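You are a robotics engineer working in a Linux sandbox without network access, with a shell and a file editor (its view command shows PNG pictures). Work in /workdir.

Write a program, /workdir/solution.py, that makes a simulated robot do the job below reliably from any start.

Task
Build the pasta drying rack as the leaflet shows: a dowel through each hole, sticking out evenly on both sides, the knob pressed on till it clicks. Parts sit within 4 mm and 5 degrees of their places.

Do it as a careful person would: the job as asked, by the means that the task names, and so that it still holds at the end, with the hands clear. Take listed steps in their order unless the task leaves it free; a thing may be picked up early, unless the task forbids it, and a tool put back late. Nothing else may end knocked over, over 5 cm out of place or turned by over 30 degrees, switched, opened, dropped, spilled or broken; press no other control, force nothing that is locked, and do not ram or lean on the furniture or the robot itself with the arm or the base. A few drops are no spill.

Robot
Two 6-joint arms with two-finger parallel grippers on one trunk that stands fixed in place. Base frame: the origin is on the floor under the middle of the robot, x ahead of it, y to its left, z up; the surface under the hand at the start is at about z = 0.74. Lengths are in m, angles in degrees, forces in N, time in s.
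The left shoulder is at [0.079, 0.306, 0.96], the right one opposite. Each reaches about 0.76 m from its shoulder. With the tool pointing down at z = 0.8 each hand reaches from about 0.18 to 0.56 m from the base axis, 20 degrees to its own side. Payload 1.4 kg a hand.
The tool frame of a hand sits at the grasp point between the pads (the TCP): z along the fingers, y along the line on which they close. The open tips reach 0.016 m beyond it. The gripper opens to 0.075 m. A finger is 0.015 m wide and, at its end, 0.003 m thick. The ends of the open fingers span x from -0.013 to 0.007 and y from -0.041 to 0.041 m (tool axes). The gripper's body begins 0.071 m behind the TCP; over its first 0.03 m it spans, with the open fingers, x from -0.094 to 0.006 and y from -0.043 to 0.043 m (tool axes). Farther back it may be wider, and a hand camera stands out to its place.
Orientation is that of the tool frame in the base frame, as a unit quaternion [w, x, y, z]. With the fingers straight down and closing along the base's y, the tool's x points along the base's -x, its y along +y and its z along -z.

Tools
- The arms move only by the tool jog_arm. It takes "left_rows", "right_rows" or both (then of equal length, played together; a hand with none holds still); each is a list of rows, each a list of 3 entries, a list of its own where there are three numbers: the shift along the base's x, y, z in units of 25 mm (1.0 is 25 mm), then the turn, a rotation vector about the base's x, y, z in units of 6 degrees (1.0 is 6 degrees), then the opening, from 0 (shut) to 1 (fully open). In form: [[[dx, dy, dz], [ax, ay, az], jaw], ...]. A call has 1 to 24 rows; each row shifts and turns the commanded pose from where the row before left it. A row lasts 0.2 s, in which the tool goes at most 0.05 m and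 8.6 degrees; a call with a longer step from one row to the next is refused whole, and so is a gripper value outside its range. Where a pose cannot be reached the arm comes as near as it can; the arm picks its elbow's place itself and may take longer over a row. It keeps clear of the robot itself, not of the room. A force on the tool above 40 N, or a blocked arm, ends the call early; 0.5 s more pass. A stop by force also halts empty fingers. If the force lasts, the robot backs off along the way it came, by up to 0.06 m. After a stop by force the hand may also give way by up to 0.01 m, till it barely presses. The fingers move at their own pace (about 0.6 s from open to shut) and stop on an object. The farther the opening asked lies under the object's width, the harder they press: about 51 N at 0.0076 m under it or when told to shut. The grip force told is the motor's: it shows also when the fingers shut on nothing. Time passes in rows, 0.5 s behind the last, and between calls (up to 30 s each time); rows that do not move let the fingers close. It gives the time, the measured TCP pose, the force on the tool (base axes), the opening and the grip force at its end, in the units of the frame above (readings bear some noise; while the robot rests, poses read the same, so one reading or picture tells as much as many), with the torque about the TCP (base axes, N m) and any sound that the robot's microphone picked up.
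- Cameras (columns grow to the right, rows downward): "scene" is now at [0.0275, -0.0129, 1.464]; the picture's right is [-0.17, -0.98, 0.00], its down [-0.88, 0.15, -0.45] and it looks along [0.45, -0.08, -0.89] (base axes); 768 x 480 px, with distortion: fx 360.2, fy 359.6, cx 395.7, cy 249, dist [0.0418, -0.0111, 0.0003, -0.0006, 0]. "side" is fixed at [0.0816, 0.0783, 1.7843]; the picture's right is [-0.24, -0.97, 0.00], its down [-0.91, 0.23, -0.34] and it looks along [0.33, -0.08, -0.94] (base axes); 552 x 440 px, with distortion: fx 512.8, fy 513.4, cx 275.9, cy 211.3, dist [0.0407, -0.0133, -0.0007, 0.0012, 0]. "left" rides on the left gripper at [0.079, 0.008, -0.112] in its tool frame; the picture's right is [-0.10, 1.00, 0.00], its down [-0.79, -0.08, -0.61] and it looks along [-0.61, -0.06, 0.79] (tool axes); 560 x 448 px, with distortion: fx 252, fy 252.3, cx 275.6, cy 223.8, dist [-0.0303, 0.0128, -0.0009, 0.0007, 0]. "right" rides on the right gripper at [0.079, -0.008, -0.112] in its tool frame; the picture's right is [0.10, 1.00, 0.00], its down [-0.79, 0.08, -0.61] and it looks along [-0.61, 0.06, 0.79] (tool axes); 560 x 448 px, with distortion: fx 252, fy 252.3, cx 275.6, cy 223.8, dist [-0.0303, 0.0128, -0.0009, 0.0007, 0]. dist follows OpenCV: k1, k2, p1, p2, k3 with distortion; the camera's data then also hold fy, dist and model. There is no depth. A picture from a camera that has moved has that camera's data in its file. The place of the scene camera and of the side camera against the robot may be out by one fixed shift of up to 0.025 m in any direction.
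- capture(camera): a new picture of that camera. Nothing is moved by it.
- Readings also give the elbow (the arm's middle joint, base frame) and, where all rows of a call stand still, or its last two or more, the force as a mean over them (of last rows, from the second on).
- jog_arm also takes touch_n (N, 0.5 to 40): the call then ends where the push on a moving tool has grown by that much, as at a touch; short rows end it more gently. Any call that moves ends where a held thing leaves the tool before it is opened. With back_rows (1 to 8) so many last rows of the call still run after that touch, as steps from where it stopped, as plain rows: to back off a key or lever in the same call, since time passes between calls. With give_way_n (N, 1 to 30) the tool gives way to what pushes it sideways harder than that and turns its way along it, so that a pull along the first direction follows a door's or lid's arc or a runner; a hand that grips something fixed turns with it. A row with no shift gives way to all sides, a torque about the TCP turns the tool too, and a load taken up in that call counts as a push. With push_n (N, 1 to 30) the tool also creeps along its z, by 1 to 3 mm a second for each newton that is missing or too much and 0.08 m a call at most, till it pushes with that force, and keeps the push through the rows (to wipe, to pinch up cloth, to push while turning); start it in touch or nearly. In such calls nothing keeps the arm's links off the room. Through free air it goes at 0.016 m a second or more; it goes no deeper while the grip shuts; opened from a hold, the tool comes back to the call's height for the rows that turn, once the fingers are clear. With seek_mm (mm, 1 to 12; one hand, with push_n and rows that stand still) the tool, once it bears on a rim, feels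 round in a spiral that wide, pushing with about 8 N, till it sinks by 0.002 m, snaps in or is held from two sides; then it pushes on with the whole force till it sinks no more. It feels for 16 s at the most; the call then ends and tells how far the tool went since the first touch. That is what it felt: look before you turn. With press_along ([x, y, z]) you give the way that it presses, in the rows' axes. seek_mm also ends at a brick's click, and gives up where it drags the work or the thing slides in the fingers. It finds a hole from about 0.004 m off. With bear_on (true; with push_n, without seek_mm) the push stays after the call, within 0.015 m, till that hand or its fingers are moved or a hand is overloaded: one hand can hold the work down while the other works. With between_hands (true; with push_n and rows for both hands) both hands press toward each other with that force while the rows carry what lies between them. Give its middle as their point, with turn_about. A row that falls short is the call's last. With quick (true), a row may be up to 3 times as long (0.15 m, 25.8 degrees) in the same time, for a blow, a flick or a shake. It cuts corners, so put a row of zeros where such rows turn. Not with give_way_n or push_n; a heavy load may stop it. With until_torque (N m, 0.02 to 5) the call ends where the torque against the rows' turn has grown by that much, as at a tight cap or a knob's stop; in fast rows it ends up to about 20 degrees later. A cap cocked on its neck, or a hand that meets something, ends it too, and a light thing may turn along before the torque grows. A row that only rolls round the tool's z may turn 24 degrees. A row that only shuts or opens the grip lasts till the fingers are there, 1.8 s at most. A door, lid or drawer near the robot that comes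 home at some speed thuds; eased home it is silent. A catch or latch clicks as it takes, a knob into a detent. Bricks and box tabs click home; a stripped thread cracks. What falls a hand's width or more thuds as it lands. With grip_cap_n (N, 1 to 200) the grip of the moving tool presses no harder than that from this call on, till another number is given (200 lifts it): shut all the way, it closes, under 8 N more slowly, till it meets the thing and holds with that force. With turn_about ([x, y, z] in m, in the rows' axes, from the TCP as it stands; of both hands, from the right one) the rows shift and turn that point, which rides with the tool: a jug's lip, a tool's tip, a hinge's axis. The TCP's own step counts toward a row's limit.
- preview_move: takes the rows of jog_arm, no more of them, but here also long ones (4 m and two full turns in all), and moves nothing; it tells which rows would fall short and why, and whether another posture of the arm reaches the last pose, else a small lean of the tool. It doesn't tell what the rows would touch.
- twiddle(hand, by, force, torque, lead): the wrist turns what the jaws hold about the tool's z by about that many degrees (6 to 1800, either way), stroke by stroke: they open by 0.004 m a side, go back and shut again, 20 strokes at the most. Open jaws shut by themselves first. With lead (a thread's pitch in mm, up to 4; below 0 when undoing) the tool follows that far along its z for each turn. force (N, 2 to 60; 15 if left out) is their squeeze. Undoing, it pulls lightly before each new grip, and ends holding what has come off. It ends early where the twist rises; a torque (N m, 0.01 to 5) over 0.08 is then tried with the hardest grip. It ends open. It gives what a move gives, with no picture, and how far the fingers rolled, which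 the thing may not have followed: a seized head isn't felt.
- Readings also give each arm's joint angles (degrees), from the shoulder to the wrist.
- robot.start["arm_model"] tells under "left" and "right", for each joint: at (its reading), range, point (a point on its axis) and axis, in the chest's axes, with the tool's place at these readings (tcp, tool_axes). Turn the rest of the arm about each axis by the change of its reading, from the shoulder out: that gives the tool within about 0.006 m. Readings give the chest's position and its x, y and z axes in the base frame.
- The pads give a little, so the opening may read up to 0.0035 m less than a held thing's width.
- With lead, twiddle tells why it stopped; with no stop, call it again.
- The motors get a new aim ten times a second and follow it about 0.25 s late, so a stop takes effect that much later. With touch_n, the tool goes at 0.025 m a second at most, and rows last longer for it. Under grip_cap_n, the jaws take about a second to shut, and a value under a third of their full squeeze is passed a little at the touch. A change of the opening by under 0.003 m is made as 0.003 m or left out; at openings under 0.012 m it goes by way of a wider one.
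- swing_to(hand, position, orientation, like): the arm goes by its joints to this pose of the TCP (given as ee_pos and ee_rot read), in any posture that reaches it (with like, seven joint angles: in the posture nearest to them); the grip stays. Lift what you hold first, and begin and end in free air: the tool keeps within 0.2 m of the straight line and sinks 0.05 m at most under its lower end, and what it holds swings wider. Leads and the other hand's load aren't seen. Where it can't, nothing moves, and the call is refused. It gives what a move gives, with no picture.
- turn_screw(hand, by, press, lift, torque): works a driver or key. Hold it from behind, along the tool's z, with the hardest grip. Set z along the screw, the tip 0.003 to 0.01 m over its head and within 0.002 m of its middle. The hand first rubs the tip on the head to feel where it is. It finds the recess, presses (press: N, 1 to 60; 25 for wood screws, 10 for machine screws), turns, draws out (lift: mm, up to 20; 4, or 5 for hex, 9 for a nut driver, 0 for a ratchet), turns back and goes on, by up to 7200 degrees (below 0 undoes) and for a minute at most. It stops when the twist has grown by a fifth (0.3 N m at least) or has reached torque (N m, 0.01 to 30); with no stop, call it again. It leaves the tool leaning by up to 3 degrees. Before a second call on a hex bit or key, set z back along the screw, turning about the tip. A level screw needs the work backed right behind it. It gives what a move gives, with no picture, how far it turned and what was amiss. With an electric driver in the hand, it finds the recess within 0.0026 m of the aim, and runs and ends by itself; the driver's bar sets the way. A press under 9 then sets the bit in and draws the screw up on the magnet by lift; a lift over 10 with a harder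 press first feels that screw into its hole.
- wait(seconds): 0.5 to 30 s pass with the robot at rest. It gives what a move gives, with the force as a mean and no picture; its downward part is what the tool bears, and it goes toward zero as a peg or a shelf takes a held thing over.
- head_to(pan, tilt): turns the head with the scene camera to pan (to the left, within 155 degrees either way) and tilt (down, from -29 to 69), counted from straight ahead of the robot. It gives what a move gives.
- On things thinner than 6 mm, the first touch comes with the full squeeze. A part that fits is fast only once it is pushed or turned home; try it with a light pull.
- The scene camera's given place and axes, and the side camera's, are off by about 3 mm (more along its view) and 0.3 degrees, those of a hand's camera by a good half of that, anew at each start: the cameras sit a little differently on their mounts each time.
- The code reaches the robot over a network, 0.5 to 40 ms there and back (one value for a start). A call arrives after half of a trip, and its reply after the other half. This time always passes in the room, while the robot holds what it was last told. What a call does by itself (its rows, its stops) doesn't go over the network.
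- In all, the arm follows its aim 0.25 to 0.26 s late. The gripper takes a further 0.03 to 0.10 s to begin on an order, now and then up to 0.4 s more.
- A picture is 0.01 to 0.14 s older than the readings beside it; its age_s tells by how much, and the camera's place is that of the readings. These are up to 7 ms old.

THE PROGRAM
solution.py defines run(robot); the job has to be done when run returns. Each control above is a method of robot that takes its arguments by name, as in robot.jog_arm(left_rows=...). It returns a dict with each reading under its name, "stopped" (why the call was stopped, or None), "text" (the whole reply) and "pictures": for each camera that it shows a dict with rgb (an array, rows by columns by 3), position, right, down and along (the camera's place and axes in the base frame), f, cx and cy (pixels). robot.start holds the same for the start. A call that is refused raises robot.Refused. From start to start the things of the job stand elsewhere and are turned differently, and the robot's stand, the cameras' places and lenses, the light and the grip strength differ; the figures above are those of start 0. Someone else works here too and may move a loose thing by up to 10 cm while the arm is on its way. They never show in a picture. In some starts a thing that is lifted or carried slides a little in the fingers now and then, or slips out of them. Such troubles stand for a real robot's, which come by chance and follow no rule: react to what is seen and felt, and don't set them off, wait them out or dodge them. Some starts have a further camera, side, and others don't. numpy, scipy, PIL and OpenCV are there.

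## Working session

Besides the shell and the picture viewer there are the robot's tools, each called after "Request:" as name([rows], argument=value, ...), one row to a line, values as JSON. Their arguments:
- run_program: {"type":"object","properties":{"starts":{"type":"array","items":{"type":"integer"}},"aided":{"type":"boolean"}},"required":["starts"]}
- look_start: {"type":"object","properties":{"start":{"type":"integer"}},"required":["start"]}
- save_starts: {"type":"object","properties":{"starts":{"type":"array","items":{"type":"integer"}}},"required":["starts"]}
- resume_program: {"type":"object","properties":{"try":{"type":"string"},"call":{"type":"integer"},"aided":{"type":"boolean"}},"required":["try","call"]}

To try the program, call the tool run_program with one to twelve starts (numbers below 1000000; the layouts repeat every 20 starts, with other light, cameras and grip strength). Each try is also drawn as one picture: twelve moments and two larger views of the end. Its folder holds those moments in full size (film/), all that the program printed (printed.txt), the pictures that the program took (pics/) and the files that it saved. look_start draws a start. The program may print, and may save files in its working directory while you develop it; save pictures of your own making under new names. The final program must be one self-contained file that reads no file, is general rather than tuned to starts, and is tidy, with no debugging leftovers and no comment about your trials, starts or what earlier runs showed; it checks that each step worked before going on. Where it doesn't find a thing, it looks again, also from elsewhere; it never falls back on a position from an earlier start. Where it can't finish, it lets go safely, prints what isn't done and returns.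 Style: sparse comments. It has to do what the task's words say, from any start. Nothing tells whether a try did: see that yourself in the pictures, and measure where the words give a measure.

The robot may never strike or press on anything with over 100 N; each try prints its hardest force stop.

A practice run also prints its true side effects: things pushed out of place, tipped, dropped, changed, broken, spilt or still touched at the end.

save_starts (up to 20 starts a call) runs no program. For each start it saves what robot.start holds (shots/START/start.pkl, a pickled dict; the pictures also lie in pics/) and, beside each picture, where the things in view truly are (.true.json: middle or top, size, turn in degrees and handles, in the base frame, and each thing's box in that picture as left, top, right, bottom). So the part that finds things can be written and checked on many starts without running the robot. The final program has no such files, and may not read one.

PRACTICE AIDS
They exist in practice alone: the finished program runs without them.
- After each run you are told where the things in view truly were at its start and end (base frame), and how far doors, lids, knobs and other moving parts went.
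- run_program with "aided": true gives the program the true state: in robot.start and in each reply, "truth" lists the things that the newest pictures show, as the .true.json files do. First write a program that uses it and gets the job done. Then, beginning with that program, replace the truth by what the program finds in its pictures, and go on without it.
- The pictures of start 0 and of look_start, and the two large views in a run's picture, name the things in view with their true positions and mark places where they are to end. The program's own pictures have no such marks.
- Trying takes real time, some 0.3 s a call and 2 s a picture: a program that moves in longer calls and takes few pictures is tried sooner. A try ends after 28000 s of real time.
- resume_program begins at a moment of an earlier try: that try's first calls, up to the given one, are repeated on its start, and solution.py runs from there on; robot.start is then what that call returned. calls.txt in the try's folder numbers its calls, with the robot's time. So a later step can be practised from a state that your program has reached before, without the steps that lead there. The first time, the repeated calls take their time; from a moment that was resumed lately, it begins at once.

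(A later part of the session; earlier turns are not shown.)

```bash
cd /workdir; sed -n 48,135p src/b_vision.py; cat src/c_find.py
```

```text
    def __init__(self, rims=(), cuts=(), boxes=(), rods=(), balls=()):
        self.rims, self.cuts, self.boxes, self.rods, self.balls = list(rims), list(cuts), boxes, rods, balls
        self.swell = 1.0 if rods else 0.5 if balls else 0.2
        self.solids = ([(lo, hi, 0.0) for lo, hi in boxes] + list(rods) + [(c, c, r) for c, r in balls])
        beads = []
        for lo, hi, r in self.solids:
            r, inset = r or 0.7 * min(hi - lo), 0 if r else min(hi - lo) / 2
            grid = [np.linspace(a + inset, b - inset, int((b - a - 2 * inset) / 0.024 + 1.9)) for a, b in zip(lo, hi)]
            beads += [[*p, r] for p in np.stack(np.meshgrid(*grid), -1).reshape(-1, 3)]
        self.beads = np.array(beads)

    def edges(self, eye, focal):
        """The samples that face the eye; columns 6 to 8 then point away from the material."""
        out = []
        for rows, cut in [(r, False) for r in self.rims] + [(r, True) for r in self.cuts]:
            v = eye - rows[:, :3]
            c1, c2 = (unit(v) * rows[:, 6:9]).sum(1), (unit(v) * rows[:, 9:12]).sum(1)
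            rows, scale = rows.copy(), rows[:, 13] * focal / norm(v, axis=1)
            if cut:
                seen = c1 * scale > 2.0
                rows[:, 6:9] = rows[:, 9:12]
            else:
                front, back = np.maximum(c1, c2) * scale, np.minimum(c1, c2) * scale
                seen = (front > 2.0) & ((back < 0.3) | (back > 3.0) & (rows[:, 12] == WOOD))
                rows[:, 14] *= np.where(back > 3.0, 0.6, np.where(np.minimum(abs(c1), abs(c2)) * scale < 3.5, 0.5, 1))
                rows[:, 6:9] += rows[:, 9:12]
            out.append(rows[seen])
        for a, b, radius in self.rods:
            side = unit(np.cross(b - a, eye - a))
            off = np.cross(unit(b - a), np.cross(eye - a, unit(b - a)))
            k = min(radius / norm(off), 0.9)
            for s in (-1, 1):
                n = s * side * np.sqrt(1 - k * k) + k * unit(off)
                out.append(line(a + radius * n, b + radius * n, n, n, PALE, 2 * radius, 0.005))
        for centre, radius in self.balls:
            k = radius / norm(eye - centre)
            rows = ring(centre + k * k * (eye - centre), unit(eye - centre), radius * np.sqrt(1 - k * k), RED, radius, n=48)
            rows[:, 6:9] = rows[:, 9:12]
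            out.append(rows[rows[:, 2] > centre[2] - 0.75 * radius])
        return np.vstack(out)

    def hides(self, eye, P, margin):
        d, hidden = P - eye, np.zeros(len(P), bool)
        for lo, hi in self.boxes:
            t = (np.array([lo - margin, hi + margin])[:, None] - eye) / np.where(abs(d) < 1e-9, 1e-9, d)
            enter, leave = t.min(0).max(1), t.max(0).min(1)
            hidden |= (enter < leave) & (enter < 1) & (leave > 0)
        for a, b, radius in list(self.rods) + [(c, c + 1e-6 * X, r) for c, r in self.balls]:
            e, w = b - a, eye - a
            dd, de = (d * d).sum(1), d @ e
            s = np.clip((dd * (w @ e) - de * (d @ w)) / (dd * (e @ e) - de * de + 1e-18), 0, 1)
            t = np.clip((s * de - d @ w) / dd, 0, 1)
            hidden |= norm(w + t[:, None] * d - s[:, None] * e, axis=1) < radius + margin
        return hidden


def hole_axis(k):
    return Y if k % 2 == 0 else X


def make_shapes():
    lo, hi = np.array([-FOOT_HALF[0], -FOOT_HALF[1], 0]), np.array([*FOOT_HALF, FOOT_HEIGHT])
    rim = box_edges(lo, hi, 0.008)
    rim[rim[:, 2] < 0.001, 14] = 0.4
    a, b, top = MORTISE_HALF[0] * X, MORTISE_HALF[1] * Y, FOOT_HEIGHT * Z
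    cuts = [line(top + s * u - v, top + s * u + v, Z, -s * unit(u), WOOD, 0.018, 0.0025)
            for u, v in ((a, b), (b, a)) for s in (-1, 1)]
    foot = Shape([rim], [np.vstack(cuts)], [(lo, hi)])
    body = np.array([-POST_HALF, -POST_HALF, TENON]), np.array([POST_HALF, POST_HALF, POST_TOP])
    tenon = np.array([-TENON_HALF, -POST_HALF, 0]), np.array([TENON_HALF, POST_HALF, TENON])
    rim, low = box_edges(*body, 0.005), box_edges(*tenon, 0.004)
    rim = rim[(rim[:, 2] > TENON + 0.001) | (abs(rim[:, 0]) > POST_HALF - 0.001)]
    cuts = [ring(z * Z + s * POST_HALF * hole_axis(k), s * hole_axis(k), HOLE_RADIUS, WOOD, 0.009, True)
            for k, z in enumerate(HOLES) for s in (-1, 1)]
    post = Shape([rim, low[low[:, 2] < TENON - 0.001]], [np.vstack(cuts)], [body, tenon])
    ends = [ring(s * DOWEL_HALF * X, s * X, DOWEL_RADIUS - 0.0003, PALE, 0.03) for s in (-1, 1)]
    dowel = Shape(ends, rods=[(-DOWEL_HALF * X, DOWEL_HALF * X, DOWEL_RADIUS)])
    collar = ring(-KNOB_RADIUS * Z, -Z, COLLAR_RADIUS, RED, 0.02, n=28)
    return foot, post, dowel, Shape([collar], balls=[(np.zeros(3), KNOB_RADIUS)])


FOOT, POST, DOWEL, KNOB = make_shapes()


# ---------------------------------------------------------------- fitting poses to pictures

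def spread(mm, degrees, R=None):
    """Covariance of a nudge from its deviations along the columns of R."""


# ---------------------------------------------------------------- finding parts on the table

CELL = 0.002
GRID = np.stack(np.meshgrid(np.arange(380) * CELL + 0.1, np.arange(600) * CELL - 0.6, indexing='ij'), -1)
LYING = np.array([[0, 0, 1], [0, -1, 0], [1, 0, 0.0]])
LEAFLET_TOP, LEAFLET_LEAN = 1.005, 29


def plane(z):
    return np.dstack([GRID, np.full(GRID.shape[:2], z)])


def white_balance(pic):
    """The gains that give the table top its usual colour."""
    view = View(pic, Body(camera_pose(pic)), None)
    uv = view.project(plane(TABLE)[50:250:3, 100:500:3])
    rgb = view.sample(view.rgb, uv)[view.within(uv)]
    rgb = rgb[(rgb.max(1) > 110) & (rgb.max(1) < 250) & (rgb.max(1) < 1.33 * rgb.min(1))]
    if len(rgb) < 200:
        return 1.0
    gain = np.array([205, 201, 184]) / np.median(rgb, 0)
    return gain * np.clip(gain[1], 0.9, 1.15) / gain[1]


def top_view(view, z, bodies=()):
    """The colour classes as seen from above at this height, and where neither arms nor the bodies hide them."""
    P, eye = plane(z), view.eye.place
    uv, coarse = view.project(P), P[::2, ::2].reshape(-1, 3)
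    free = view.sees(coarse)
    for body in bodies:
        back = inv(body.world)
        free &= ~body.shape.hides(apply(back, eye), apply(back, coarse), 0.003)
    free = np.kron(free.reshape(P[::2, ::2].shape[:2]), np.ones((2, 2), bool))
    known = free & view.within(uv) & ((P - eye) @ view.eye.world[:3, 2] > 0.05)
    return view.sample(view.kinds, uv), known.astype(np.float32)


def outside(P, half, yaw):
    d = abs(P @ turn(Z, yaw)[:2, :2]) - half
    return norm(np.maximum(d, 0), axis=-1) + np.minimum(d.max(-1), 0)


def matches(inner, outer, known, half, border, yaws, count):
    """The best places (score, xy, yaw) for a rectangle of one class with a border of another on both sides."""
    def share(image, kernel, caution):
        kernel = (kernel / kernel.sum()).astype(np.float32)
        part, seen = (cv2.filter2D(m, -1, kernel, borderType=cv2.BORDER_CONSTANT) for m in (image * known, known))
        return part / (seen + caution * (1 - seen))

    n = int((norm(half) + border[1]) / CELL) + 1
    P = np.stack(np.meshgrid(*[np.arange(-n, n + 1) * CELL] * 2, indexing='ij'), -1)
    best, angle = np.zeros(known.shape, np.float32), np.zeros(known.shape)
    for yaw in yaws:
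        d = outside(P, half, yaw)
        side = (d > border[0]) & (d < border[1]) & (P @ turn(Z, yaw)[:2, 1] > 0)
        score = share(inner, ramp(-d, -CELL / 2, CELL / 2), 0.5) * share(outer, side, 0.1) * share(outer, side[::-1, ::-1], 0.1)
        angle[score > best], best = yaw, np.maximum(score, best)
    found = []
    for _ in range(count):
        k = np.unravel_index(best.argmax(), best.shape)
        found.append((float(best[k]), GRID[k], angle[k]))
        best[outside(GRID - GRID[k], np.multiply(half, 1.6), angle[k]) < 0.006] = 0
    return found


def guesses(view, shape, count, bodies):
    """Likely loose parts of this shape besides the known bodies; each guess lists the ways in which it may lie."""
    z, colour, half, border, step, least = {FOOT: (0.762, WOOD, FOOT_HALF, (0.014, 0.028), 5, 0.52),
                                            POST: (0.758, WOOD, (0.136, POST_HALF), (0.008, 0.022), 2.5, 0.4),
                                            DOWEL: (0.757, PALE, (DOWEL_HALF, 0.004), (0.004, 0.012), 1.5, 0.4),
                                            KNOB: (0.756, RED, (0.011, 0.011), (0.01, 0.02), 180, 0.5)}[shape]
    kinds, known = top_view(view, z, bodies)
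    inner, known = kinds[..., colour] * (1 - kinds[..., LIGHT]), known * (1 - kinds[..., DARK])
    outer = np.maximum(kinds[..., LIGHT], kinds[..., WOOD if shape is DOWEL else LIGHT])
    for score, xy, yaw in matches(inner, outer, known, half, border, np.arange(0, 180, step), count):
        T = pose(turn(Z, yaw), [*xy, {FOOT: TABLE, POST: TABLE + POST_HALF}.get(shape, z)])
        if score < least:
            return
        if shape is POST:
            yield [T @ spin(Z, end) @ pose(LYING) @ spin(Z, roll) @ shift(-s * Z)
                   for end in (0, 180) for roll in (0, 90) for s in (0.128, 0.144)]
        else:
            yield T @ shift(np.outer([0, -0.016, 0.016], X)) if shape is DOWEL else [T]


def find_leaflet(view):
    """The pose of the leaflet's foot line, from its upper edge."""
    kinds, known = top_view(view, LEAFLET_TOP)
    known *= (abs(GRID[..., 1]) < 0.45) & (GRID[..., 0] > 0.5)
    paper = kinds[..., LIGHT] * view.sample(ramp(view.rgb.max(2), 125, 150), view.project(plane(LEAFLET_TOP)))
    score, xy, yaw = matches(paper, 1 - paper, known, (0.05, 0.21), (0.0, 0.02), np.arange(-6, 6.1), 1)[0]
    run = (LEAFLET_TOP - TABLE) * np.tan(rad(LEAFLET_LEAN))
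    return score, pose(turn(Z, yaw), [*xy, TABLE]) @ shift((0.045 - run) * X)
```

```bash
cd /workdir; cat src/d_arm.py src/e_rig.py
```

```text
# ---------------------------------------------------------------- arms

OPENING = 0.075
PARKED = rad([-50, -10, 115, 60, 90, 0])
LEVERS = np.array([0.45, 0.45, 0.4, 0.25, 0.2, 0.15])
STIFFNESS = np.array([330, 330, 450, 13, 13, 13])
FINGER = np.array([[-0.003, 0.002, 0.006, 0.009], [-0.006, 0.002, -0.008, 0.012], [-0.014, 0.004, -0.026, 0.017],
                   [-0.012, 0.010, -0.048, 0.018], [-0.04, 0.008, -0.05, 0.018], [-0.012, 0.014, -0.068, 0.02],
                   [-0.046, 0.014, -0.068, 0.02], [-0.078, 0.012, -0.068, 0.02]])
FINGERTIPS = [0, 1, len(FINGER), len(FINGER) + 1]
PALM = np.array([[x, y, -0.082, 0.022] for x in (-0.015, -0.073) for y in (-0.033, 0, 0.033)]
                + [[-0.044, 0, z, 0.034] for z in (-0.11, -0.145, -0.185)])
STALK = np.array([[x, 0, -0.125, 0.011] for x in (0.0, 0.02, 0.04, 0.06)] + [[0.085, 0, -0.12, 0.022]])
LINKS = [(4, 4, 0, 0.042), (3, 3, 0, 0.045), (2, 2, 0, 0.065), (1, 2, 0.7, 0.05),
         (2, 3, 0.25, 0.048), (2, 3, 0.5, 0.048), (2, 3, 0.75, 0.048)]


class Trouble(Exception):
    pass


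class Slipped(Trouble):
    pass


def travel(a, b):
    return norm((a - b) * LEVERS, axis=-1)


def hand_beads(width):
    finger = FINGER + [0, width / 2, 0, 0]
    return np.vstack([finger, finger * [1, -1, 1, 1], PALM])


def carried(T, beads):
    P = apply(T, beads[:, :3])
    return np.concatenate([P, np.broadcast_to(beads[:, 3:], P.shape[:-1] + (1,))], -1)


def headroom(beads):
    """Height above whatever may lie on the table."""
    return (beads[..., 2] - beads[..., 3]).min(-1) - TABLE - 0.03


class Obstacles:
    """The solids of some bodies, and spheres."""

    def __init__(self, bodies, beads=()):
        solids = [(b.world, *s) for b in bodies for s in b.shape.solids]
        back = inv([T @ shift((lo + hi) / 2) for T, lo, hi, _ in solids]).astype(np.float32)
        self.R, self.p = back[:, :3, :3].transpose(2, 1, 0).reshape(3, -1), back[:, :3, 3].T
        self.half = np.array([(hi - lo) / 2 for _, lo, hi, _ in solids], np.float32).T
        self.radius, self.beads = np.array([s[3] for s in solids], np.float32), np.array(beads, np.float32)

    def distance(self, beads):
        P = beads[..., :3].reshape(-1, 3).astype(np.float32)
        d = abs((P @ self.R).reshape(len(P), *self.p.shape) + self.p) - self.half
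        out = np.maximum(d, 0)
        d = (np.sqrt((out * out).sum(1)) + np.minimum(d.max(1), 0) - self.radius).min(1)
        if len(self.beads):
            c = self.beads[:, :3]
            apart = np.sqrt(np.maximum((P * P).sum(1)[:, None] - 2 * P @ c.T + (c * c).sum(1), 0))
            d = np.minimum(d, (apart - self.beads[:, 3]).min(1) - 0.012)
        return (d.reshape(beads.shape[:-1]) - beads[..., 3]).min(-1)


class Arm:
    def __init__(self, rig, side, reply):
        self.rig, self.side, belief = rig, side, rig.belief
        self.chain = Chain(reply['arm_model'][side], reply['chest position'])
        self.flange = belief.forget(Flange(self.chain), np.diag(rad([0.9, 0.9, 0.9, 2.0, 2.0, 2.0]) ** 2))
        self.hand = belief.forget(Body(np.eye(4), self.flange), spread(0.9, 0.2))
        self.told = None
        self.read(reply)
        self.mount = inv(self.told) @ camera_pose(reply['pictures'][side])
        self.eye = belief.forget(Body(self.mount.copy(), self.hand), spread(1.5, 0.2))
        self.aim, self.jaw = self.told, self.width / OPENING

    def read(self, reply):
        w, *v = reply[self.side + '_ee_rot']
        self.width = reply[self.side + '_width']
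        self.update(pose(Rotation.from_quat([*v, w]).as_matrix(), reply[self.side + '_ee_pos']))

    def update(self, told):
        """Play and sag are learnt from pictures, but hold only near where they were seen."""
        if self.told is not None:
            d = gap(told, self.told)
            way = norm(d[:3]) + 0.2 * norm(d[3:])
            keep = np.exp(-way / 0.12) * (1 - 0.05 * ramp(way, 0.0005, 0.002))
            self.hand.T = nudge(np.eye(4), keep * gap(self.hand.T, np.eye(4)))
            self.rig.belief.fade(self.hand, keep, (1 - keep ** 2) * spread(0.9, 0.2))
        self.told = told
        self.flange.q = self.chain.inverse(told)
        self.flange.step(0.0)

    @property
    def T(self):
        return self.hand.world

    @property
    def q(self):
        return self.flange.q

    @property
    def other(self):
        return self.rig.arms[self is self.rig.arms[0]]

    @property
    def load(self):
        return next((b for b in self.rig.parts if b.parent is self.hand), None)

    def joints(self, T):
        """The joint readings at which the hand truly has this pose."""
        return self.chain.inverse(T @ inv(self.hand.T)) - self.flange.offsets

    def error(self, T):
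        return gap(self.chain.forward(self.joints(T))[0], self.told)

    def beads(self, q, width=None, loaded=True):
        """Spheres that fill the arm and what it holds."""
        T, P, _ = self.chain.forward(q + self.flange.offsets)
        own = [hand_beads(self.width if width is None else width), STALK]
        own += [carried(inv(self.T) @ b.world, b.shape.beads) for b in self.rig.things if loaded and b.rides_on(self.hand)]
        links = [np.insert(P[..., a, :] * (1 - s) + P[..., b, :] * s, 3, r, -1) for a, b, s, r in LINKS]
        return np.concatenate([carried(T @ self.hand.T, np.vstack(own)), np.stack(links, -2)], -2)

    def obstacles(self, skip=(), beads=()):
        return Obstacles([b for b in self.rig.things + self.rig.fixtures if b not in skip and not b.rides_on(self.hand)], beads)

    def comfort(self, T, obstacles, width, loaded=False):
        """Degrees or millimetres to spare at the worst pose of each sequence; the fingertips may go close."""
        Q = self.joints(T)
        spare = self.chain.margin(Q).min(-1) - 4
        good = spare > 0
        if good.any():
            beads = self.beads(Q[good], width, loaded)
            beads[..., FINGERTIPS, 3] -= 0.008
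            spare[good] = np.minimum(spare[good], 1000 * obstacles.distance(beads).min(-1))
        return 30 * np.tanh(spare / 30)

    def play(self, aims, rest=2, jaw=None):
        """Send the arm through these commanded poses, one row each."""
        self.jaw = self.jaw if jaw is None else jaw / OPENING
        aims = [self.aim] + list(aims)
        aims = np.array(aims + aims[-1:] * rest)
        rows = [[(d[:3] / 0.025).tolist(), (deg(d[3:]) / 6).tolist(), min(self.jaw, 1.0)] for d in gap(aims[1:], aims[:-1])]
        for k in range(0, len(rows), 24):
            reply = self.rig.call('jog_arm', **{self.side + '_rows': rows[k:k + 24]})
            stopped = reply['stopped'] or 'out of reach' in reply['text'] and 'out of reach'
            self.aim = self.told if stopped else aims[min(k + 24, len(rows))]
            self.rig.feel()
            if stopped:
                raise Trouble(f'the {self.side} arm was stopped: {stopped}')

    def shift(self, d, pace=0.02, rest=2):
        d = np.r_[d, np.zeros(6 - len(d))]
        n = int(max(norm(d[:3]) / pace, norm(d[3:]) / min(6 * pace, rad(7)))) + 1
        self.play([nudge(self.aim, d * k / n) for k in range(1, n + 1)], rest)

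    def line(self, T, pace=0.012):
        self.shift(self.error(T), pace)

    def settle(self, T, within=0.0012):
        self.line(T)
        for _ in range(3):
            d = self.error(T)
            if norm(d[:3]) > 0.009:
                raise Trouble(f'something is in the way of the {self.side} hand')
            if norm(d[:3]) > within or norm(d[3:]) > 6 * within:
                self.shift(d, rest=1)

    def grip(self, width):
        self.play([], jaw=width)

    def bear(self, force, steady):
        """Add to the force on what the hand holds, by bending the soft joints, and keep it over the steady pose."""
        q = self.chain.inverse(self.aim) + force @ self.chain.jacobian(self.q)[:3] / STIFFNESS
        drift = gap(steady, self.told) * [1, 1, 0, 1, 1, 1]
        self.shift(gap(self.chain.forward(q)[0], self.aim) + 0.6 * drift, 0.004, 1)

    def route(self, goal):
        """Joint-space waypoints to the goal that keep clear of everything, or None."""
        obstacles, ends = self.obstacles(beads=self.other.beads(self.other.q, loaded=False)), np.array([self.q, goal])

        def room(Q):
            beads = self.beads(Q)
            return np.stack([obstacles.distance(beads), headroom(beads)], -1)

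        def clear(Q):
            need = np.minimum(0.022, (at_ends - 0.002 + 0.12 * travel(Q[:, None], ends)[..., None]).min(1))
            return (room(Q) >= need).all(1)

        def free(a, b):
            return clear(np.linspace(a, b, int(travel(a, b) / 0.012) + 2)).all()

        at_ends = room(ends)
        if at_ends[1, 0] < min(at_ends[0, 0], -0.01) or self.chain.margin(goal) < 1:
            return None
        if free(*ends):
            return [goal]
        rng, first, last = self.rig.rng, [], []
        for scatter in (0.25, 0.5):
            T = self.chain.forward(ends)[0][rng.integers(2, size=300)]
            away = rng.normal(size=(300, 3)) * 0.15 * scatter + 0.05 * Z - T[:, :3, 2] * rng.uniform(0, 0.12, (300, 1))
            vias = ends[0] + rng.uniform(size=(500, 1)) * (goal - ends[0]) + rng.normal(size=(500, 6)) * scatter
            vias = np.vstack([self.chain.inverse(shift(away) @ T), vias + rad([0, -15, -5, 0, 0, 0])])
            vias = vias[self.chain.margin(vias) > 4]
            vias = vias[clear(vias)]
            vias = vias[np.argsort(travel(vias[:, None], ends).sum(1))]
            for via in np.vstack([vias[:80], vias[80::4]]):
                a, b = free(ends[0], via), free(via, goal)
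                if a and b:
                    return [via, goal]
                pairs = [(via, q) for q in last if a] + [(p, via) for p in first if b]
                for p, q in sorted(pairs, key=lambda pair: travel(*pair))[:6]:
                    if free(p, q):
                        return [p, q, goal]
                first, last = first + [via] * int(a), last + [via] * int(b)
        return None

    def go(self, goal, jaw=None):
        """Move through free air to a pose or to joint angles."""
        goal = self.joints(goal) if goal.ndim == 2 else goal
        path = self.route(goal)
        if path is None:
            raise Trouble(f'there is no free way for the {self.side} arm')
        aims, start = [], self.chain.inverse(self.aim)
        for end in path:
            n, excess = 0, 2
            while excess > 1:
                n = max(n + 1, int(n * excess))
                leg = self.chain.forward(np.linspace(start, end, n + 1))[0]
                steps = gap(leg[1:], leg[:-1])
                excess = max(norm(steps[:, :3], axis=1).max() / 0.035, norm(steps[:, 3:], axis=1).max() / rad(8))
            aims, start = aims + list(leg[1:]) + [leg[-1]], end
        self.play(aims, 2, jaw)

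    def park(self):
        if self.load is None and travel(self.q, PARKED) > 0.03:
            self.go(PARKED)

    def back_off(self):
        """Get clear of what is near, by the straight move that leaves most room."""
        ways = unit(np.array([Z, X + 0.6 * Z, -self.T[:3, 2], Z - self.T[:3, 2]]))
        moves = ways[:, None] * np.array([0.04, 0.02])[:, None]
        T = shift(moves.reshape(-1, 1, 3) * [[0.5], [1]]) @ self.T
        obstacles = self.obstacles(beads=self.other.beads(self.other.q, loaded=False))
        ease = self.comfort(T.reshape(-1, 1, 4, 4), obstacles, self.width, True).reshape(-1, 2).sum(1)
        self.shift(moves.reshape(-1, 3)[np.argmax(ease + 3 * np.repeat(ways[:, 2], 2))])

    def viewpoints(self, points, near, far, sweep=(), count=9000):
        """Free postures in which this hand's camera sees all the points, and the camera's places in them."""
        rng, points = self.rig.rng, np.atleast_2d(points)
        toward = unit(rng.normal(size=(count, 3)) * [1, 1, 0.7] + 0.5 * unit(points[0] - self.chain.base) - 0.7 * Z)
        side = unit(np.cross(Z, toward))
        R = np.stack([np.cross(side, toward), side, toward], -1) @ turn(Z, rng.normal(size=count) * 70)
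        R = R @ turn(Y, rng.uniform(6, 50, count)) @ turn(X, rng.uniform(-25, 25, count))
        eyes = points.mean(0) - toward * rng.uniform(near, far, (count, 1))
        T = pose(R, eyes - R @ self.eye.T[:3, 3])
        Q, C = self.joints(T), apply(inv(T @ self.eye.T), points)
        keep = (self.chain.margin(Q) > 8) & (abs(C[..., :2]) < C[..., 2:] * [0.95, 0.78]).all((1, 2))
        Q, T, eyes, other = Q[keep], T[keep], eyes[keep], self.other.beads(self.other.q, loaded=False)
        keep = (sight(self.eye.T[:3, 3], apply(inv(T), points), hand_beads(OPENING)) > 0.003).all(1)
        keep &= (sight(eyes, points, other) > 0).all(1)
        Q, eyes = Q[keep], eyes[keep]
        beads = self.beads(Q, OPENING)
        keep = (self.obstacles(beads=np.vstack([other, *sweep])).distance(beads) > 0.025) & (headroom(beads) > 0.01)
        return Q[keep], eyes[keep]

    def visit(self, Q, score):
        """Go to the best of these postures that can be got to."""
        for k in np.argsort(-score)[:6]:
            try:
                self.go(Q[k], OPENING)
                return k
            except Slipped:
                raise
            except Trouble:
                continue
        raise Trouble(f'the {self.side} camera has no place to look from')


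# ---------------------------------------------------------------- the robot and what it knows of the table

Handling = namedtuple('Handling', 'name grasps turns opening width way tip depth')


def grasps_from_above(places, tilts, depth, yaws=(0,)):
    return np.array([shift(place) @ spin(Z, yaw) @ spin(Y, -tilt) @ pose(DOWN) @ shift([0.003, 0, -depth])
                     for place in places for yaw in yaws for tilt in tilts])


POST_GRASPS = grasps_from_above(np.outer([0.098, 0.118, 0.146, 0.166], X), range(-25, 6, 5), 0.002)
HANDLING = {
    FOOT: Handling('foot', grasps_from_above([[0, (FOOT_HALF[1] + MORTISE_HALF[1]) / 2, 0.023]], range(-20, 21, 10), 0.009, (0, 180)),
                   spin(Z, [0, 180]), 0.067, FOOT_HALF[1] - MORTISE_HALF[1], -Z, np.zeros(3), 0.0),
    POST: Handling('post', np.concatenate([spin(Z, roll) @ pose(LYING.T) @ POST_GRASPS for roll in (0, 90, 180, 270)]),
                   spin(Z, [0]), 0.055, 2 * POST_HALF, -Z, np.zeros(3), TENON),
    DOWEL: Handling('dowel', grasps_from_above([-0.112 * X], range(-40, 41, 10), 0.004, (0, 180)),
                    spin(Z, [0, 180]), 0.03, 2 * DOWEL_RADIUS, X, DOWEL_HALF * X, DOWEL_HALF + POST_HALF),
    KNOB: Handling('knob', grasps_from_above([0 * X], (0, 10, 20, 25, 30, 35, 40, 45), 0.005),
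                   spin(Z, np.arange(0, 360, 15)), 0.055, 2 * KNOB_RADIUS, -Z, -KNOB_RADIUS * Z, PIN)}


def fixture(lo, hi, T=np.eye(4)):
    shape = Shape()
    shape.solids = [(np.array(lo, float), np.array(hi, float), 0.0)]
    return Body(T, shape=shape)


class Rig:
    def __init__(self, robot):
        self.robot, self.belief, self.rng = robot, Belief(), np.random.default_rng(0)
        self.parts = [self.belief.forget(Body(np.eye(4), None, shape), spread(0, 0))
                      for shape in [FOOT, POST, KNOB] + [DOWEL] * len(HOLES)]
        self.foot, self.post, self.knob, *self.dowels = self.parts
        self.missing, self.untouched = list(self.parts), set(self.parts)
        self.fixtures = [fixture([-1, -2, 0], [2, 2, TABLE]), fixture([-0.3, -0.43, 0.795], [0.158, 0.43, 0.862]),
                         fixture([-0.05, -0.04, 0.8], [0.05, 0.04, 1.5])]
        self.gains = {name: white_balance(pic) for name, pic in robot.start['pictures'].items()}
        self.arms = [Arm(self, side, robot.start) for side in ('left', 'right')]
        self.scene_eye, self.sounds = None, []

    @property
    def things(self):
        """The parts whose places are known."""
        return [b for b in self.parts if not any(b is m or b.rides_on(m) for m in self.missing)]

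    def lose(self, body):
        if body not in self.missing:
            self.missing.append(body)
        self.untouched.discard(body)
        body.parent = None

    def call(self, name, **arguments):
        try:
            reply = getattr(self.robot, name)(**arguments)
        except self.robot.Refused as refusal:
            raise Trouble(f'{name} was refused: {refusal}')
        for arm in self.arms:
            arm.read(reply)
        self.sounds.append(str(reply.get('heard', '')))
        return reply

    def feel(self):
        for arm in self.arms:
            body = arm.load
            if body and arm.width < 0.6 * HANDLING[body.shape].width:
                self.lose(body)
                raise Slipped(f'the {HANDLING[body.shape].name} slipped out of the {arm.side} hand')

    def picture(self, arm=None):
        name = arm.side if arm else 'scene'
        pic = self.robot.capture(camera=name)['pictures'][name]
        if arm:
            arm.update(camera_pose(pic) @ inv(arm.mount))
        elif self.scene_eye is None:
            self.scene_eye = self.belief.forget(Body(camera_pose(pic)), spread(12, 0.35))
        beads = [carried(a.T, hand_beads(a.width)) if a is arm else a.beads(a.q, loaded=False) for a in self.arms]
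        return View(pic, arm.eye if arm else self.scene_eye, np.vstack(beads), self.gains[name])

    def astray(self, views, body):
        hits, in_sight = support(views, body)
        return in_sight >= 10 and hits < (0.25 if body.shape is KNOB else 0.45) * in_sight

    def observe(self, views, bodies):
        """Learn from the views; gives the bodies that aren't where they were believed to be."""
        bodies, saved = [b for b in bodies if b in self.things], self.belief.save()
        self.belief.fit(views, bodies, self.things)
        astray = [b for b in bodies if self.astray(views, b)]
        if astray:
            self.belief.restore(saved)
            self.belief.fit(views, [b for b in bodies if b not in astray], self.things)
        return astray

    def choose(self, views, body, ways, others=()):
        """Try each way in which the body may lie and keep the best, if the views bear it out."""
        best, kept = 0, None
        for T in ways:
            with self.belief.supposing():
                body.T = T
                self.belief.fit(views, [body, *others], self.things)
                hits, in_sight = support(views, body)
                if hits >= 4 and not self.astray(views, body) and 1000 + 2 * hits - in_sight > best + 1:
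                    best, kept = 1000 + 2 * hits - in_sight, self.belief.save()
        if kept:
            self.belief.restore(kept)
        return kept is not None

    def find(self, view):
        for shape in HANDLING:
            wanted = [b for b in self.missing if b.shape is shape]
            for ways in guesses(view, shape, len(wanted) + 3, self.things) if wanted else []:
                body, saved = wanted[0], self.belief.save()
                flat = body in self.untouched or shape is FOOT
                body.T = ways[0]
                self.belief.forget(body, spread([6, 6, 0.6], [0.1, 0.1, 2]) if flat else spread([7, 7, 6], 2))
                self.belief.tie(body, view.eye)
                self.missing.remove(body)
                if self.choose([view], body, ways):
                    wanted.remove(body)
                else:
                    self.missing.append(body)
                    self.belief.restore(saved)
                if not wanted:
                    break

    def look_around(self):
        """Views of the table: first from the head, then from the hands."""
        for arm in self.arms:
            arm.park()
        yield self.picture()
        for y in (0.05, -0.1, 0.25, -0.3, 0.0, -0.2):
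            arm, spot = self.arms[y < 0], np.array([self.rng.uniform(0.3, 0.45), y, TABLE])
            if arm.load is None:
                Q, eyes = arm.viewpoints(spot, 0.36, 0.45)
                arm.visit(Q, unit(eyes - spot)[:, 2])
                yield self.picture(arm)
                arm.park()

    def survey(self):
        """Check the parts that lie or stand on the table, and find those that are missing."""
        for view in self.look_around():
            loose = [b for b in self.things if b.parent is None]
            for body in loose:
                self.belief.loosen(body, spread([2, 2, 0.1], [0.05, 0.05, 1]))
            for body in self.observe([view], loose):
                self.lose(body)
            self.find(view)
            if not self.missing:
                return
        raise Trouble('not found: ' + ', '.join(HANDLING[b.shape].name for b in self.missing))

    def calibrate(self):
        """Learn each arm's joint offsets from unlike views of the parts."""
        for arm in self.arms:
            arm.other.park()
            seen = []
            for _ in range(4):
                large = [b for b in (self.foot, self.post) if b in self.things]
                if len(large) < 2:
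                    raise Trouble('a part was moved')
                Q, eyes = arm.viewpoints([self.foot.place, apply(self.post.world, 0.14 * Z)], 0.27, 0.36)
                room = np.minimum(arm.obstacles().distance(arm.beads(Q)), headroom(arm.beads(Q)))
                novelty = np.min([norm(Q - q, axis=1) for q in seen] or [Q[:, 0] * 0], 0)
                seen.append(Q[arm.visit(Q, np.minimum(novelty, 1.3) + unit(eyes - self.foot.place)[:, 2]
                                        + np.minimum(room, 0.06) * 30)])
                view = self.picture(arm)
                for body in self.observe([view], large + [self.knob] if len(seen) == 1 else self.things):
                    if body in large:
                        self.lose(body)

    def furnish(self):
        """Fence off the leaflet, the dowel rests and whatever stands beside the parts."""
        for arm in self.arms:
            arm.park()
        view = self.picture()
        self.observe([view], self.things)
        P = np.vstack([carried(b.world, b.shape.beads) for b in self.things])
        self.area = P[:, :2].min(0), P[:, :2].max(0)
        (_, right), (far, left) = self.area
        score, T = find_leaflet(view)
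        if score < 0.15 or T[0, 3] < far:
            T = shift([far + 0.015, 0, TABLE])
        self.fixtures += [fixture([0, -0.5, -0.1], [0.1, 0.9, 0.31], T @ spin(Y, LEAFLET_LEAN)),
                          fixture([0, left + 0.085, 0], [1, 1, 0.83]), fixture([0, -1, 0], [1, right - 0.085, 0.83])]
        self.rests = [fixture([-0.017, -0.02, -0.02], [0.017, 0.02, -0.003], d.world @ shift(end * X))
                      for d in self.dowels for end in (-0.083, 0.083)]
```

```bash
cd /workdir; sed -n 1,270p src/f_job.py
```

```text
# ---------------------------------------------------------------- the job

HOVER, STANDOFF = 0.05, 0.02
DIP = 1.6  # degrees; the loose post leans away from a push and would lock on a level dowel
SEATED = shift((FOOT_HEIGHT - TENON) * Z) @ spin(Z, [90, -90])
CAPPED = shift((POST_TOP + KNOB_RADIUS) * Z) @ spin(Z, np.arange(0, 360, 15))
FOOT_RIM = np.array([[*p[:2], z, 0] for p in FOOT.rims[0] if p[2] < 0.001 for z in (0.001, 0.017)])
Plan = namedtuple('Plan', 'comfort arm body turn grasp seat')


def threaded(k):
    """The poses of a dowel in hole k, in the post's frame."""
    along = deg(np.arctan2(*hole_axis(k)[1::-1]))
    return np.concatenate([shift(HOLES[k] * Z) @ spin(Z, along + end) @ spin(Y, DIP) @ spin(X, np.arange(-90, 91, 15))
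                           for end in (0, 180)])


def off_table(T):
    """The hand's pose, raised as far as needed to keep its fingertips off the table."""
    lowest = apply(T, [[-0.011, 0, 0.016], [0.005, 0, 0.016]])[..., 2].min(-1)
    return shift(np.multiply.outer(np.maximum(TABLE + 0.001 - lowest, 0), Z)) @ T


class Job(Rig):
    def __init__(self, robot):
        super().__init__(robot)
        self.holes, self.homes, self.clicked, self.first = [None] * len(HOLES), {}, False, self.arms[0]

    # Planning

    def pick_comfort(self, arm, body):
        """By turn of the body and grasp."""
        how = HANDLING[body.shape]
        T = body.world @ how.turns[:, None] @ how.grasps
        raised = off_table(T)
        ease = arm.comfort(shift(np.outer([0, HOVER / 2, HOVER], Z)) @ raised[:, :, None], arm.obstacles([body]), how.opening)
        return ease - 500 * (raised - T)[..., 2, 3]

    def plan(self, bodies, host, seats, arms=None):
        """The most comfortable way to bring one of the bodies to one of the seats, which are in the host's frame."""
        how, best = HANDLING[bodies[0].shape], (-np.inf, Plan(-99, *[None] * 5))
        strokes = shift(-np.outer(np.linspace(0, how.depth + STANDOFF, 5), how.way))
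        path = (host.world @ seats if host else seats)[:, None] @ strokes
        others = [b for b in self.things if b not in bodies and b not in (host, self.foot) and b.parent is not self.post]
        room = 1000 * Obstacles(others + self.fixtures[1:]).distance(carried(path[:, -1], bodies[0].shape.beads)) + 10
        held = [arm for arm in self.arms if arm.load in bodies]
        for arm in held or arms or self.arms:
            if held:
                bodies, grasps, ease = [arm.load], inv(arm.load.T)[None], np.full((1, 1, 1), 30.0)
            else:
                grasps, ease = how.grasps, np.array([self.pick_comfort(arm, b) for b in bodies])
            obstacles = arm.obstacles(bodies if len(bodies) == 1 else ())
            remote = np.array([[norm(b.place - self.foot.place)] for b in bodies])
            for g in np.flatnonzero(ease.max((0, 1)) > 0):
                T = path @ grasps[g]
                fit = np.minimum(room, arm.comfort(np.concatenate([T, T[:, :1] @ shift(-0.04 * Z)], 1), obstacles, how.opening))
                comfort = np.minimum(fit.max(), 2 * ease[..., g])
                score = 2 * np.minimum(comfort, 15) + 0.4 * (fit.max() + ease[..., g]) - 150 * remote - 99 * (comfort < 0)
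                b, t = np.unravel_index(score.argmax(), score.shape)
                if score.max() > best[0]:
                    best = score.max(), Plan(comfort[b, t], arm, bodies[b], how.turns[t], grasps[g], seats[fit.argmax()])
        return best[1]

    def spare_dowels(self):
        return [d for d in self.dowels if d in self.things and d.parent is not self.post]

    def footing(self, body, T):
        """The room round a body if it lay there; the knob can be moved aside."""
        loose = [b for b in self.things if b.parent is None and b not in (body, self.knob)]
        beads = FOOT_RIM if body is self.foot else body.shape.beads
        return Obstacles(loose + self.fixtures[1:] + self.rests).distance(carried(T, beads))

    def rehearse(self, spot, first, least):
        """The least comfort of building with the foot on that spot and the hands taking turns, this one first."""
        with self.belief.supposing():
            self.knob.T = shift(-Z)
            worst = 30 if spot is self.foot.T else self.plan([self.foot], None, spot @ spin(Z, [0, 180])).comfort
            self.foot.T = spot
            for k in range(-1, len(HOLES)):
                if worst > least:
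                    plan = (self.plan([self.post], self.foot, SEATED) if k < 0 else
                            self.plan(self.spare_dowels(), self.post, threaded(k), [first.other if k % 2 else first]))
                    worst = min(worst, plan.comfort)
                    if plan.body:
                        plan.body.parent, plan.body.T = self.post if k >= 0 else self.foot, plan.seat
        return worst

    def knob_comfort(self, spot, place):
        """How well the knob could be fetched from this place once the rack stands finished on that spot."""
        with self.belief.supposing():
            self.foot.T, self.knob.T = spot, place
            self.post.parent, self.post.T = self.foot, SEATED[0]
            for k, dowel in enumerate(self.dowels):
                dowel.parent, dowel.T = self.post, threaded(k)[0]
            room = 1000 * Obstacles([self.foot]).distance(carried(place, KNOB.beads))
            return min(room, self.plan([self.knob], self.post, CAPPED).comfort) if room > 6 else -99

    def choose_spot(self):
        """Where the foot should stand, with room for the dowels' tails, and the hand for the first dowel."""
        (near, right), (far, left) = self.area
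        spots = [self.foot.T]
        for yaw in (45, 135):
            for x in np.arange(max(near + 0.085, 0.27), far, 0.01):
                row = pose(turn(Z, yaw), [[x, y, TABLE] for y in np.arange(right, left, 0.004)])
                room = self.footing(self.foot, row)
                if room.max() > 0.009:
                    spots.append(row[np.argmax(np.minimum(room, 0.03) - 0.1 * abs(row[:, 1, 3] - (left + right) / 2))])
        best = -np.inf, self.foot.T, self.arms[0]
        for spot in spots:
            bonus = 4 * (spot is self.foot.T) + 4 * (self.knob_comfort(spot, self.knob.T) > 8) - 20 * abs(spot[0, 3] - 0.4)
            for first in self.arms:
                least, most = best[0] - bonus, 18 if spot is self.foot.T else min(18, 9 + 400 * self.footing(self.foot, spot))
                comfort = min(self.rehearse(spot, first, least), most) if least < most else least
                if comfort > least:
                    best = comfort + bonus, spot, first
        return best[1:]

    # Moving parts

    def slacken(self, body, mm, degrees):
        """Allow for a held body having slid in the fingers."""
        B = np.eye(6)
        B[:3, 3:] = -skew(body.T[:3, 3])
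        self.belief.loosen(body, B @ spread(mm, degrees) @ B.T)

    def jostle(self):
        """Allow for the rack having been touched."""
        self.belief.loosen(self.foot, spread([1.2, 1.2, 0.05], [0.1, 0.1, 0.5]))
        if self.post.parent is self.foot:
            self.belief.loosen(self.post, spread(0.1, [0.8, 0.8, 0.4]))

    def confirm(self, arms, bodies):
        views = [self.picture(arm) for arm in arms]
        astray = self.observe(views, bodies)
        if astray:
            for body in astray:
                if body.parent in [arm.hand for arm in self.arms]:
                    self.slacken(body, [8, 1, 8], [2, 7, 2])
                else:
                    self.belief.loosen(body, spread([8, 8, 0.5], [0.3, 0.3, 4]) if body.parent is None else spread(0.5, 2))
            astray = self.observe(views, bodies)
        for body in astray:
            if body.parent is None:
                self.lose(body)
        if astray:
            raise Trouble(f'the {HANDLING[astray[0].shape].name} is not where it was')
        return views

    def seek_ends(self, views, dowel):
        """A dowel's long edges fit however far it has slid along itself."""
        self.belief.loosen(dowel, spread([3, 0, 0], 0, dowel.T[:3, :3]))
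        self.choose(views, dowel, dowel.T @ shift(np.outer([0, -0.01, 0.01, -0.02, 0.02], X)), [self.post, self.foot])

    def inspect(self, arm, body, at):
        """Look at a body from two sides."""
        Q, eyes = arm.viewpoints(at, 0.18, 0.28)
        sides, last = unit(eyes - at), unit(arm.eye.place - at)
        for _ in range(2):
            last = sides[arm.visit(Q, np.minimum(norm(sides - last, axis=1), 1) + 0.5 * sides[:, 2] - travel(Q, arm.q))]
            self.confirm([arm], [body])

    def grasp(self, arm, body, where, away):
        """Close the hand on a body, coming in against this direction; where() gives the hand's pose."""
        how = HANDLING[body.shape]
        arm.other.park()
        if self.belief.doubt(body, None, where()[:3, 3]) > 0.004:
            self.inspect(arm, body, body.place)
        arm.go(shift(HOVER * away) @ where(), how.opening)
        if body.parent is None:
            self.belief.loosen(body, spread([3, 3, 0.1], [0.05, 0.05, 1]))
        self.confirm([arm], [body])
        arm.settle(shift(0.6 * HOVER * away) @ where(), 0.002)
        self.confirm([arm], [body])
        try:
            arm.settle(where())
            arm.grip(0)
            if not -0.005 < arm.width - how.width < 0.003:
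                raise Trouble(f'the {arm.side} hand missed the {how.name}')
        except Trouble:
            arm.grip(how.opening)
            arm.shift(HOVER * away)
            if body.parent is None:
                self.lose(body)
            raise
        self.homes.setdefault(body, body.T)
        self.untouched.discard(body)
        self.belief.attach(body, arm.hand)
        self.slacken(body, 1, 0.7)

    def pick(self, plan):
        plan.body.T = plan.body.T @ plan.turn
        self.homes.pop(plan.body, None)
        self.grasp(plan.arm, plan.body, lambda: off_table(plan.body.world @ plan.grasp), Z)
        plan.arm.shift(0.02 * Z, 0.01, 0)
        plan.arm.back_off()

    def put_down(self, arm, place):
        body, how = arm.load, HANDLING[arm.load.shape]
        arm.go(shift(HOVER * Z) @ place @ inv(body.T))
        self.slacken(body, [2, 0.5, 2], 1.5)
        self.observe([self.picture(arm), self.picture()], [body])
        arm.settle(shift(0.015 * Z) @ place @ inv(body.T), 0.002)
        arm.line(shift(-0.002 * Z) @ place @ inv(body.T), 0.005)
        body.parent, body.T = None, place
        self.belief.forget(body, spread([3, 3, 0.5], [0.1, 0.1, 2]))
        arm.grip(how.opening)
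        arm.shift(HOVER * Z)
        self.confirm([arm], [body])

    def fetch(self, bodies, host, seats, rather=None):
        """Get one of the bodies into a hand so that it can reach a seat."""
        for _ in range(4):
            plan, held = self.plan(bodies, host, seats, rather and [rather]), [arm for arm in self.arms if arm.load in bodies]
            if plan.comfort < 3:
                plan = self.plan(bodies, host, seats)
            if held and plan.comfort > 0:
                return plan
            if held:
                self.put_down(held[0], self.homes[held[0].load])
            elif plan.comfort > 0:
                self.pick(plan)
        raise Trouble(f'the {HANDLING[bodies[0].shape].name} cannot be brought to its place')

    def release(self, arm, host):
        body = arm.load
        self.belief.attach(body, host)
        arm.grip(HANDLING[body.shape].opening)
        arm.shift(-0.04 * arm.T[:3, 2], 0.012)
        self.jostle()

    def watch(self, arm, points, way, poses):
        """Bring the other hand's camera to two places, at right angles round the way in and clear of these poses."""
        eye = arm.other
        Q, places = eye.viewpoints(points, 0.15, 0.32, arm.beads(arm.joints(poses), HANDLING[arm.load.shape].opening))
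        for body in self.things:
            if body is not arm.load:
                back = inv(body.world)
                clear = ~body.shape.hides(apply(back, points[0]), apply(back, places), 0.004 * (body.shape is DOWEL))
                Q, places = Q[clear], places[clear]
        if not len(Q):
            raise Trouble(f'the {eye.side} camera has no place to look from')
        sides = unit(places - points[0])
        across = unit(np.cross(sides, way))
        worth = -3 * norm(places - points[0], axis=1) - 2 * (sides @ way + 0.2) ** 2
        angle = norm(np.cross(across[:, None], across), axis=2)
        k = eye.visit(Q, worth + (worth + 1.5 * angle).max(1) + 0.2 * sides[:, 2] - 0.1 * travel(Q, eye.q))
        yield
        eye.visit(Q, worth + 1.5 * angle[k] - 0.1 * travel(Q, eye.q))
        yield

    def enter(self, plan, host, sights):
        """Line the held body up with its seat and start it in; sights are points to keep in view, from the mouth."""
        arm, body, how = plan.arm, plan.body, HANDLING[plan.body.shape]
        cameras = [arm.other, arm] if body.shape is KNOB else [arm.other]
        bodies = [body, host] + [self.foot] * (host is self.post)

        def goal(short):
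            return host.world @ plan.seat @ shift(-np.multiply.outer(how.depth + short, how.way))

        def miss(short):
            return apply(goal(short), how.tip) - apply(body.world, how.tip)

        arm.other.park()
        arm.go(goal(STANDOFF) @ inv(body.T))
        for _ in range(3):
            way, mouth = goal(0)[:3, :3] @ how.way, apply(goal(0), how.tip)
            poses = goal(np.linspace(-how.depth, STANDOFF, 5)) @ inv(body.T)
            poses = np.concatenate([poses, poses[:1] @ shift(-0.04 * Z)])
```

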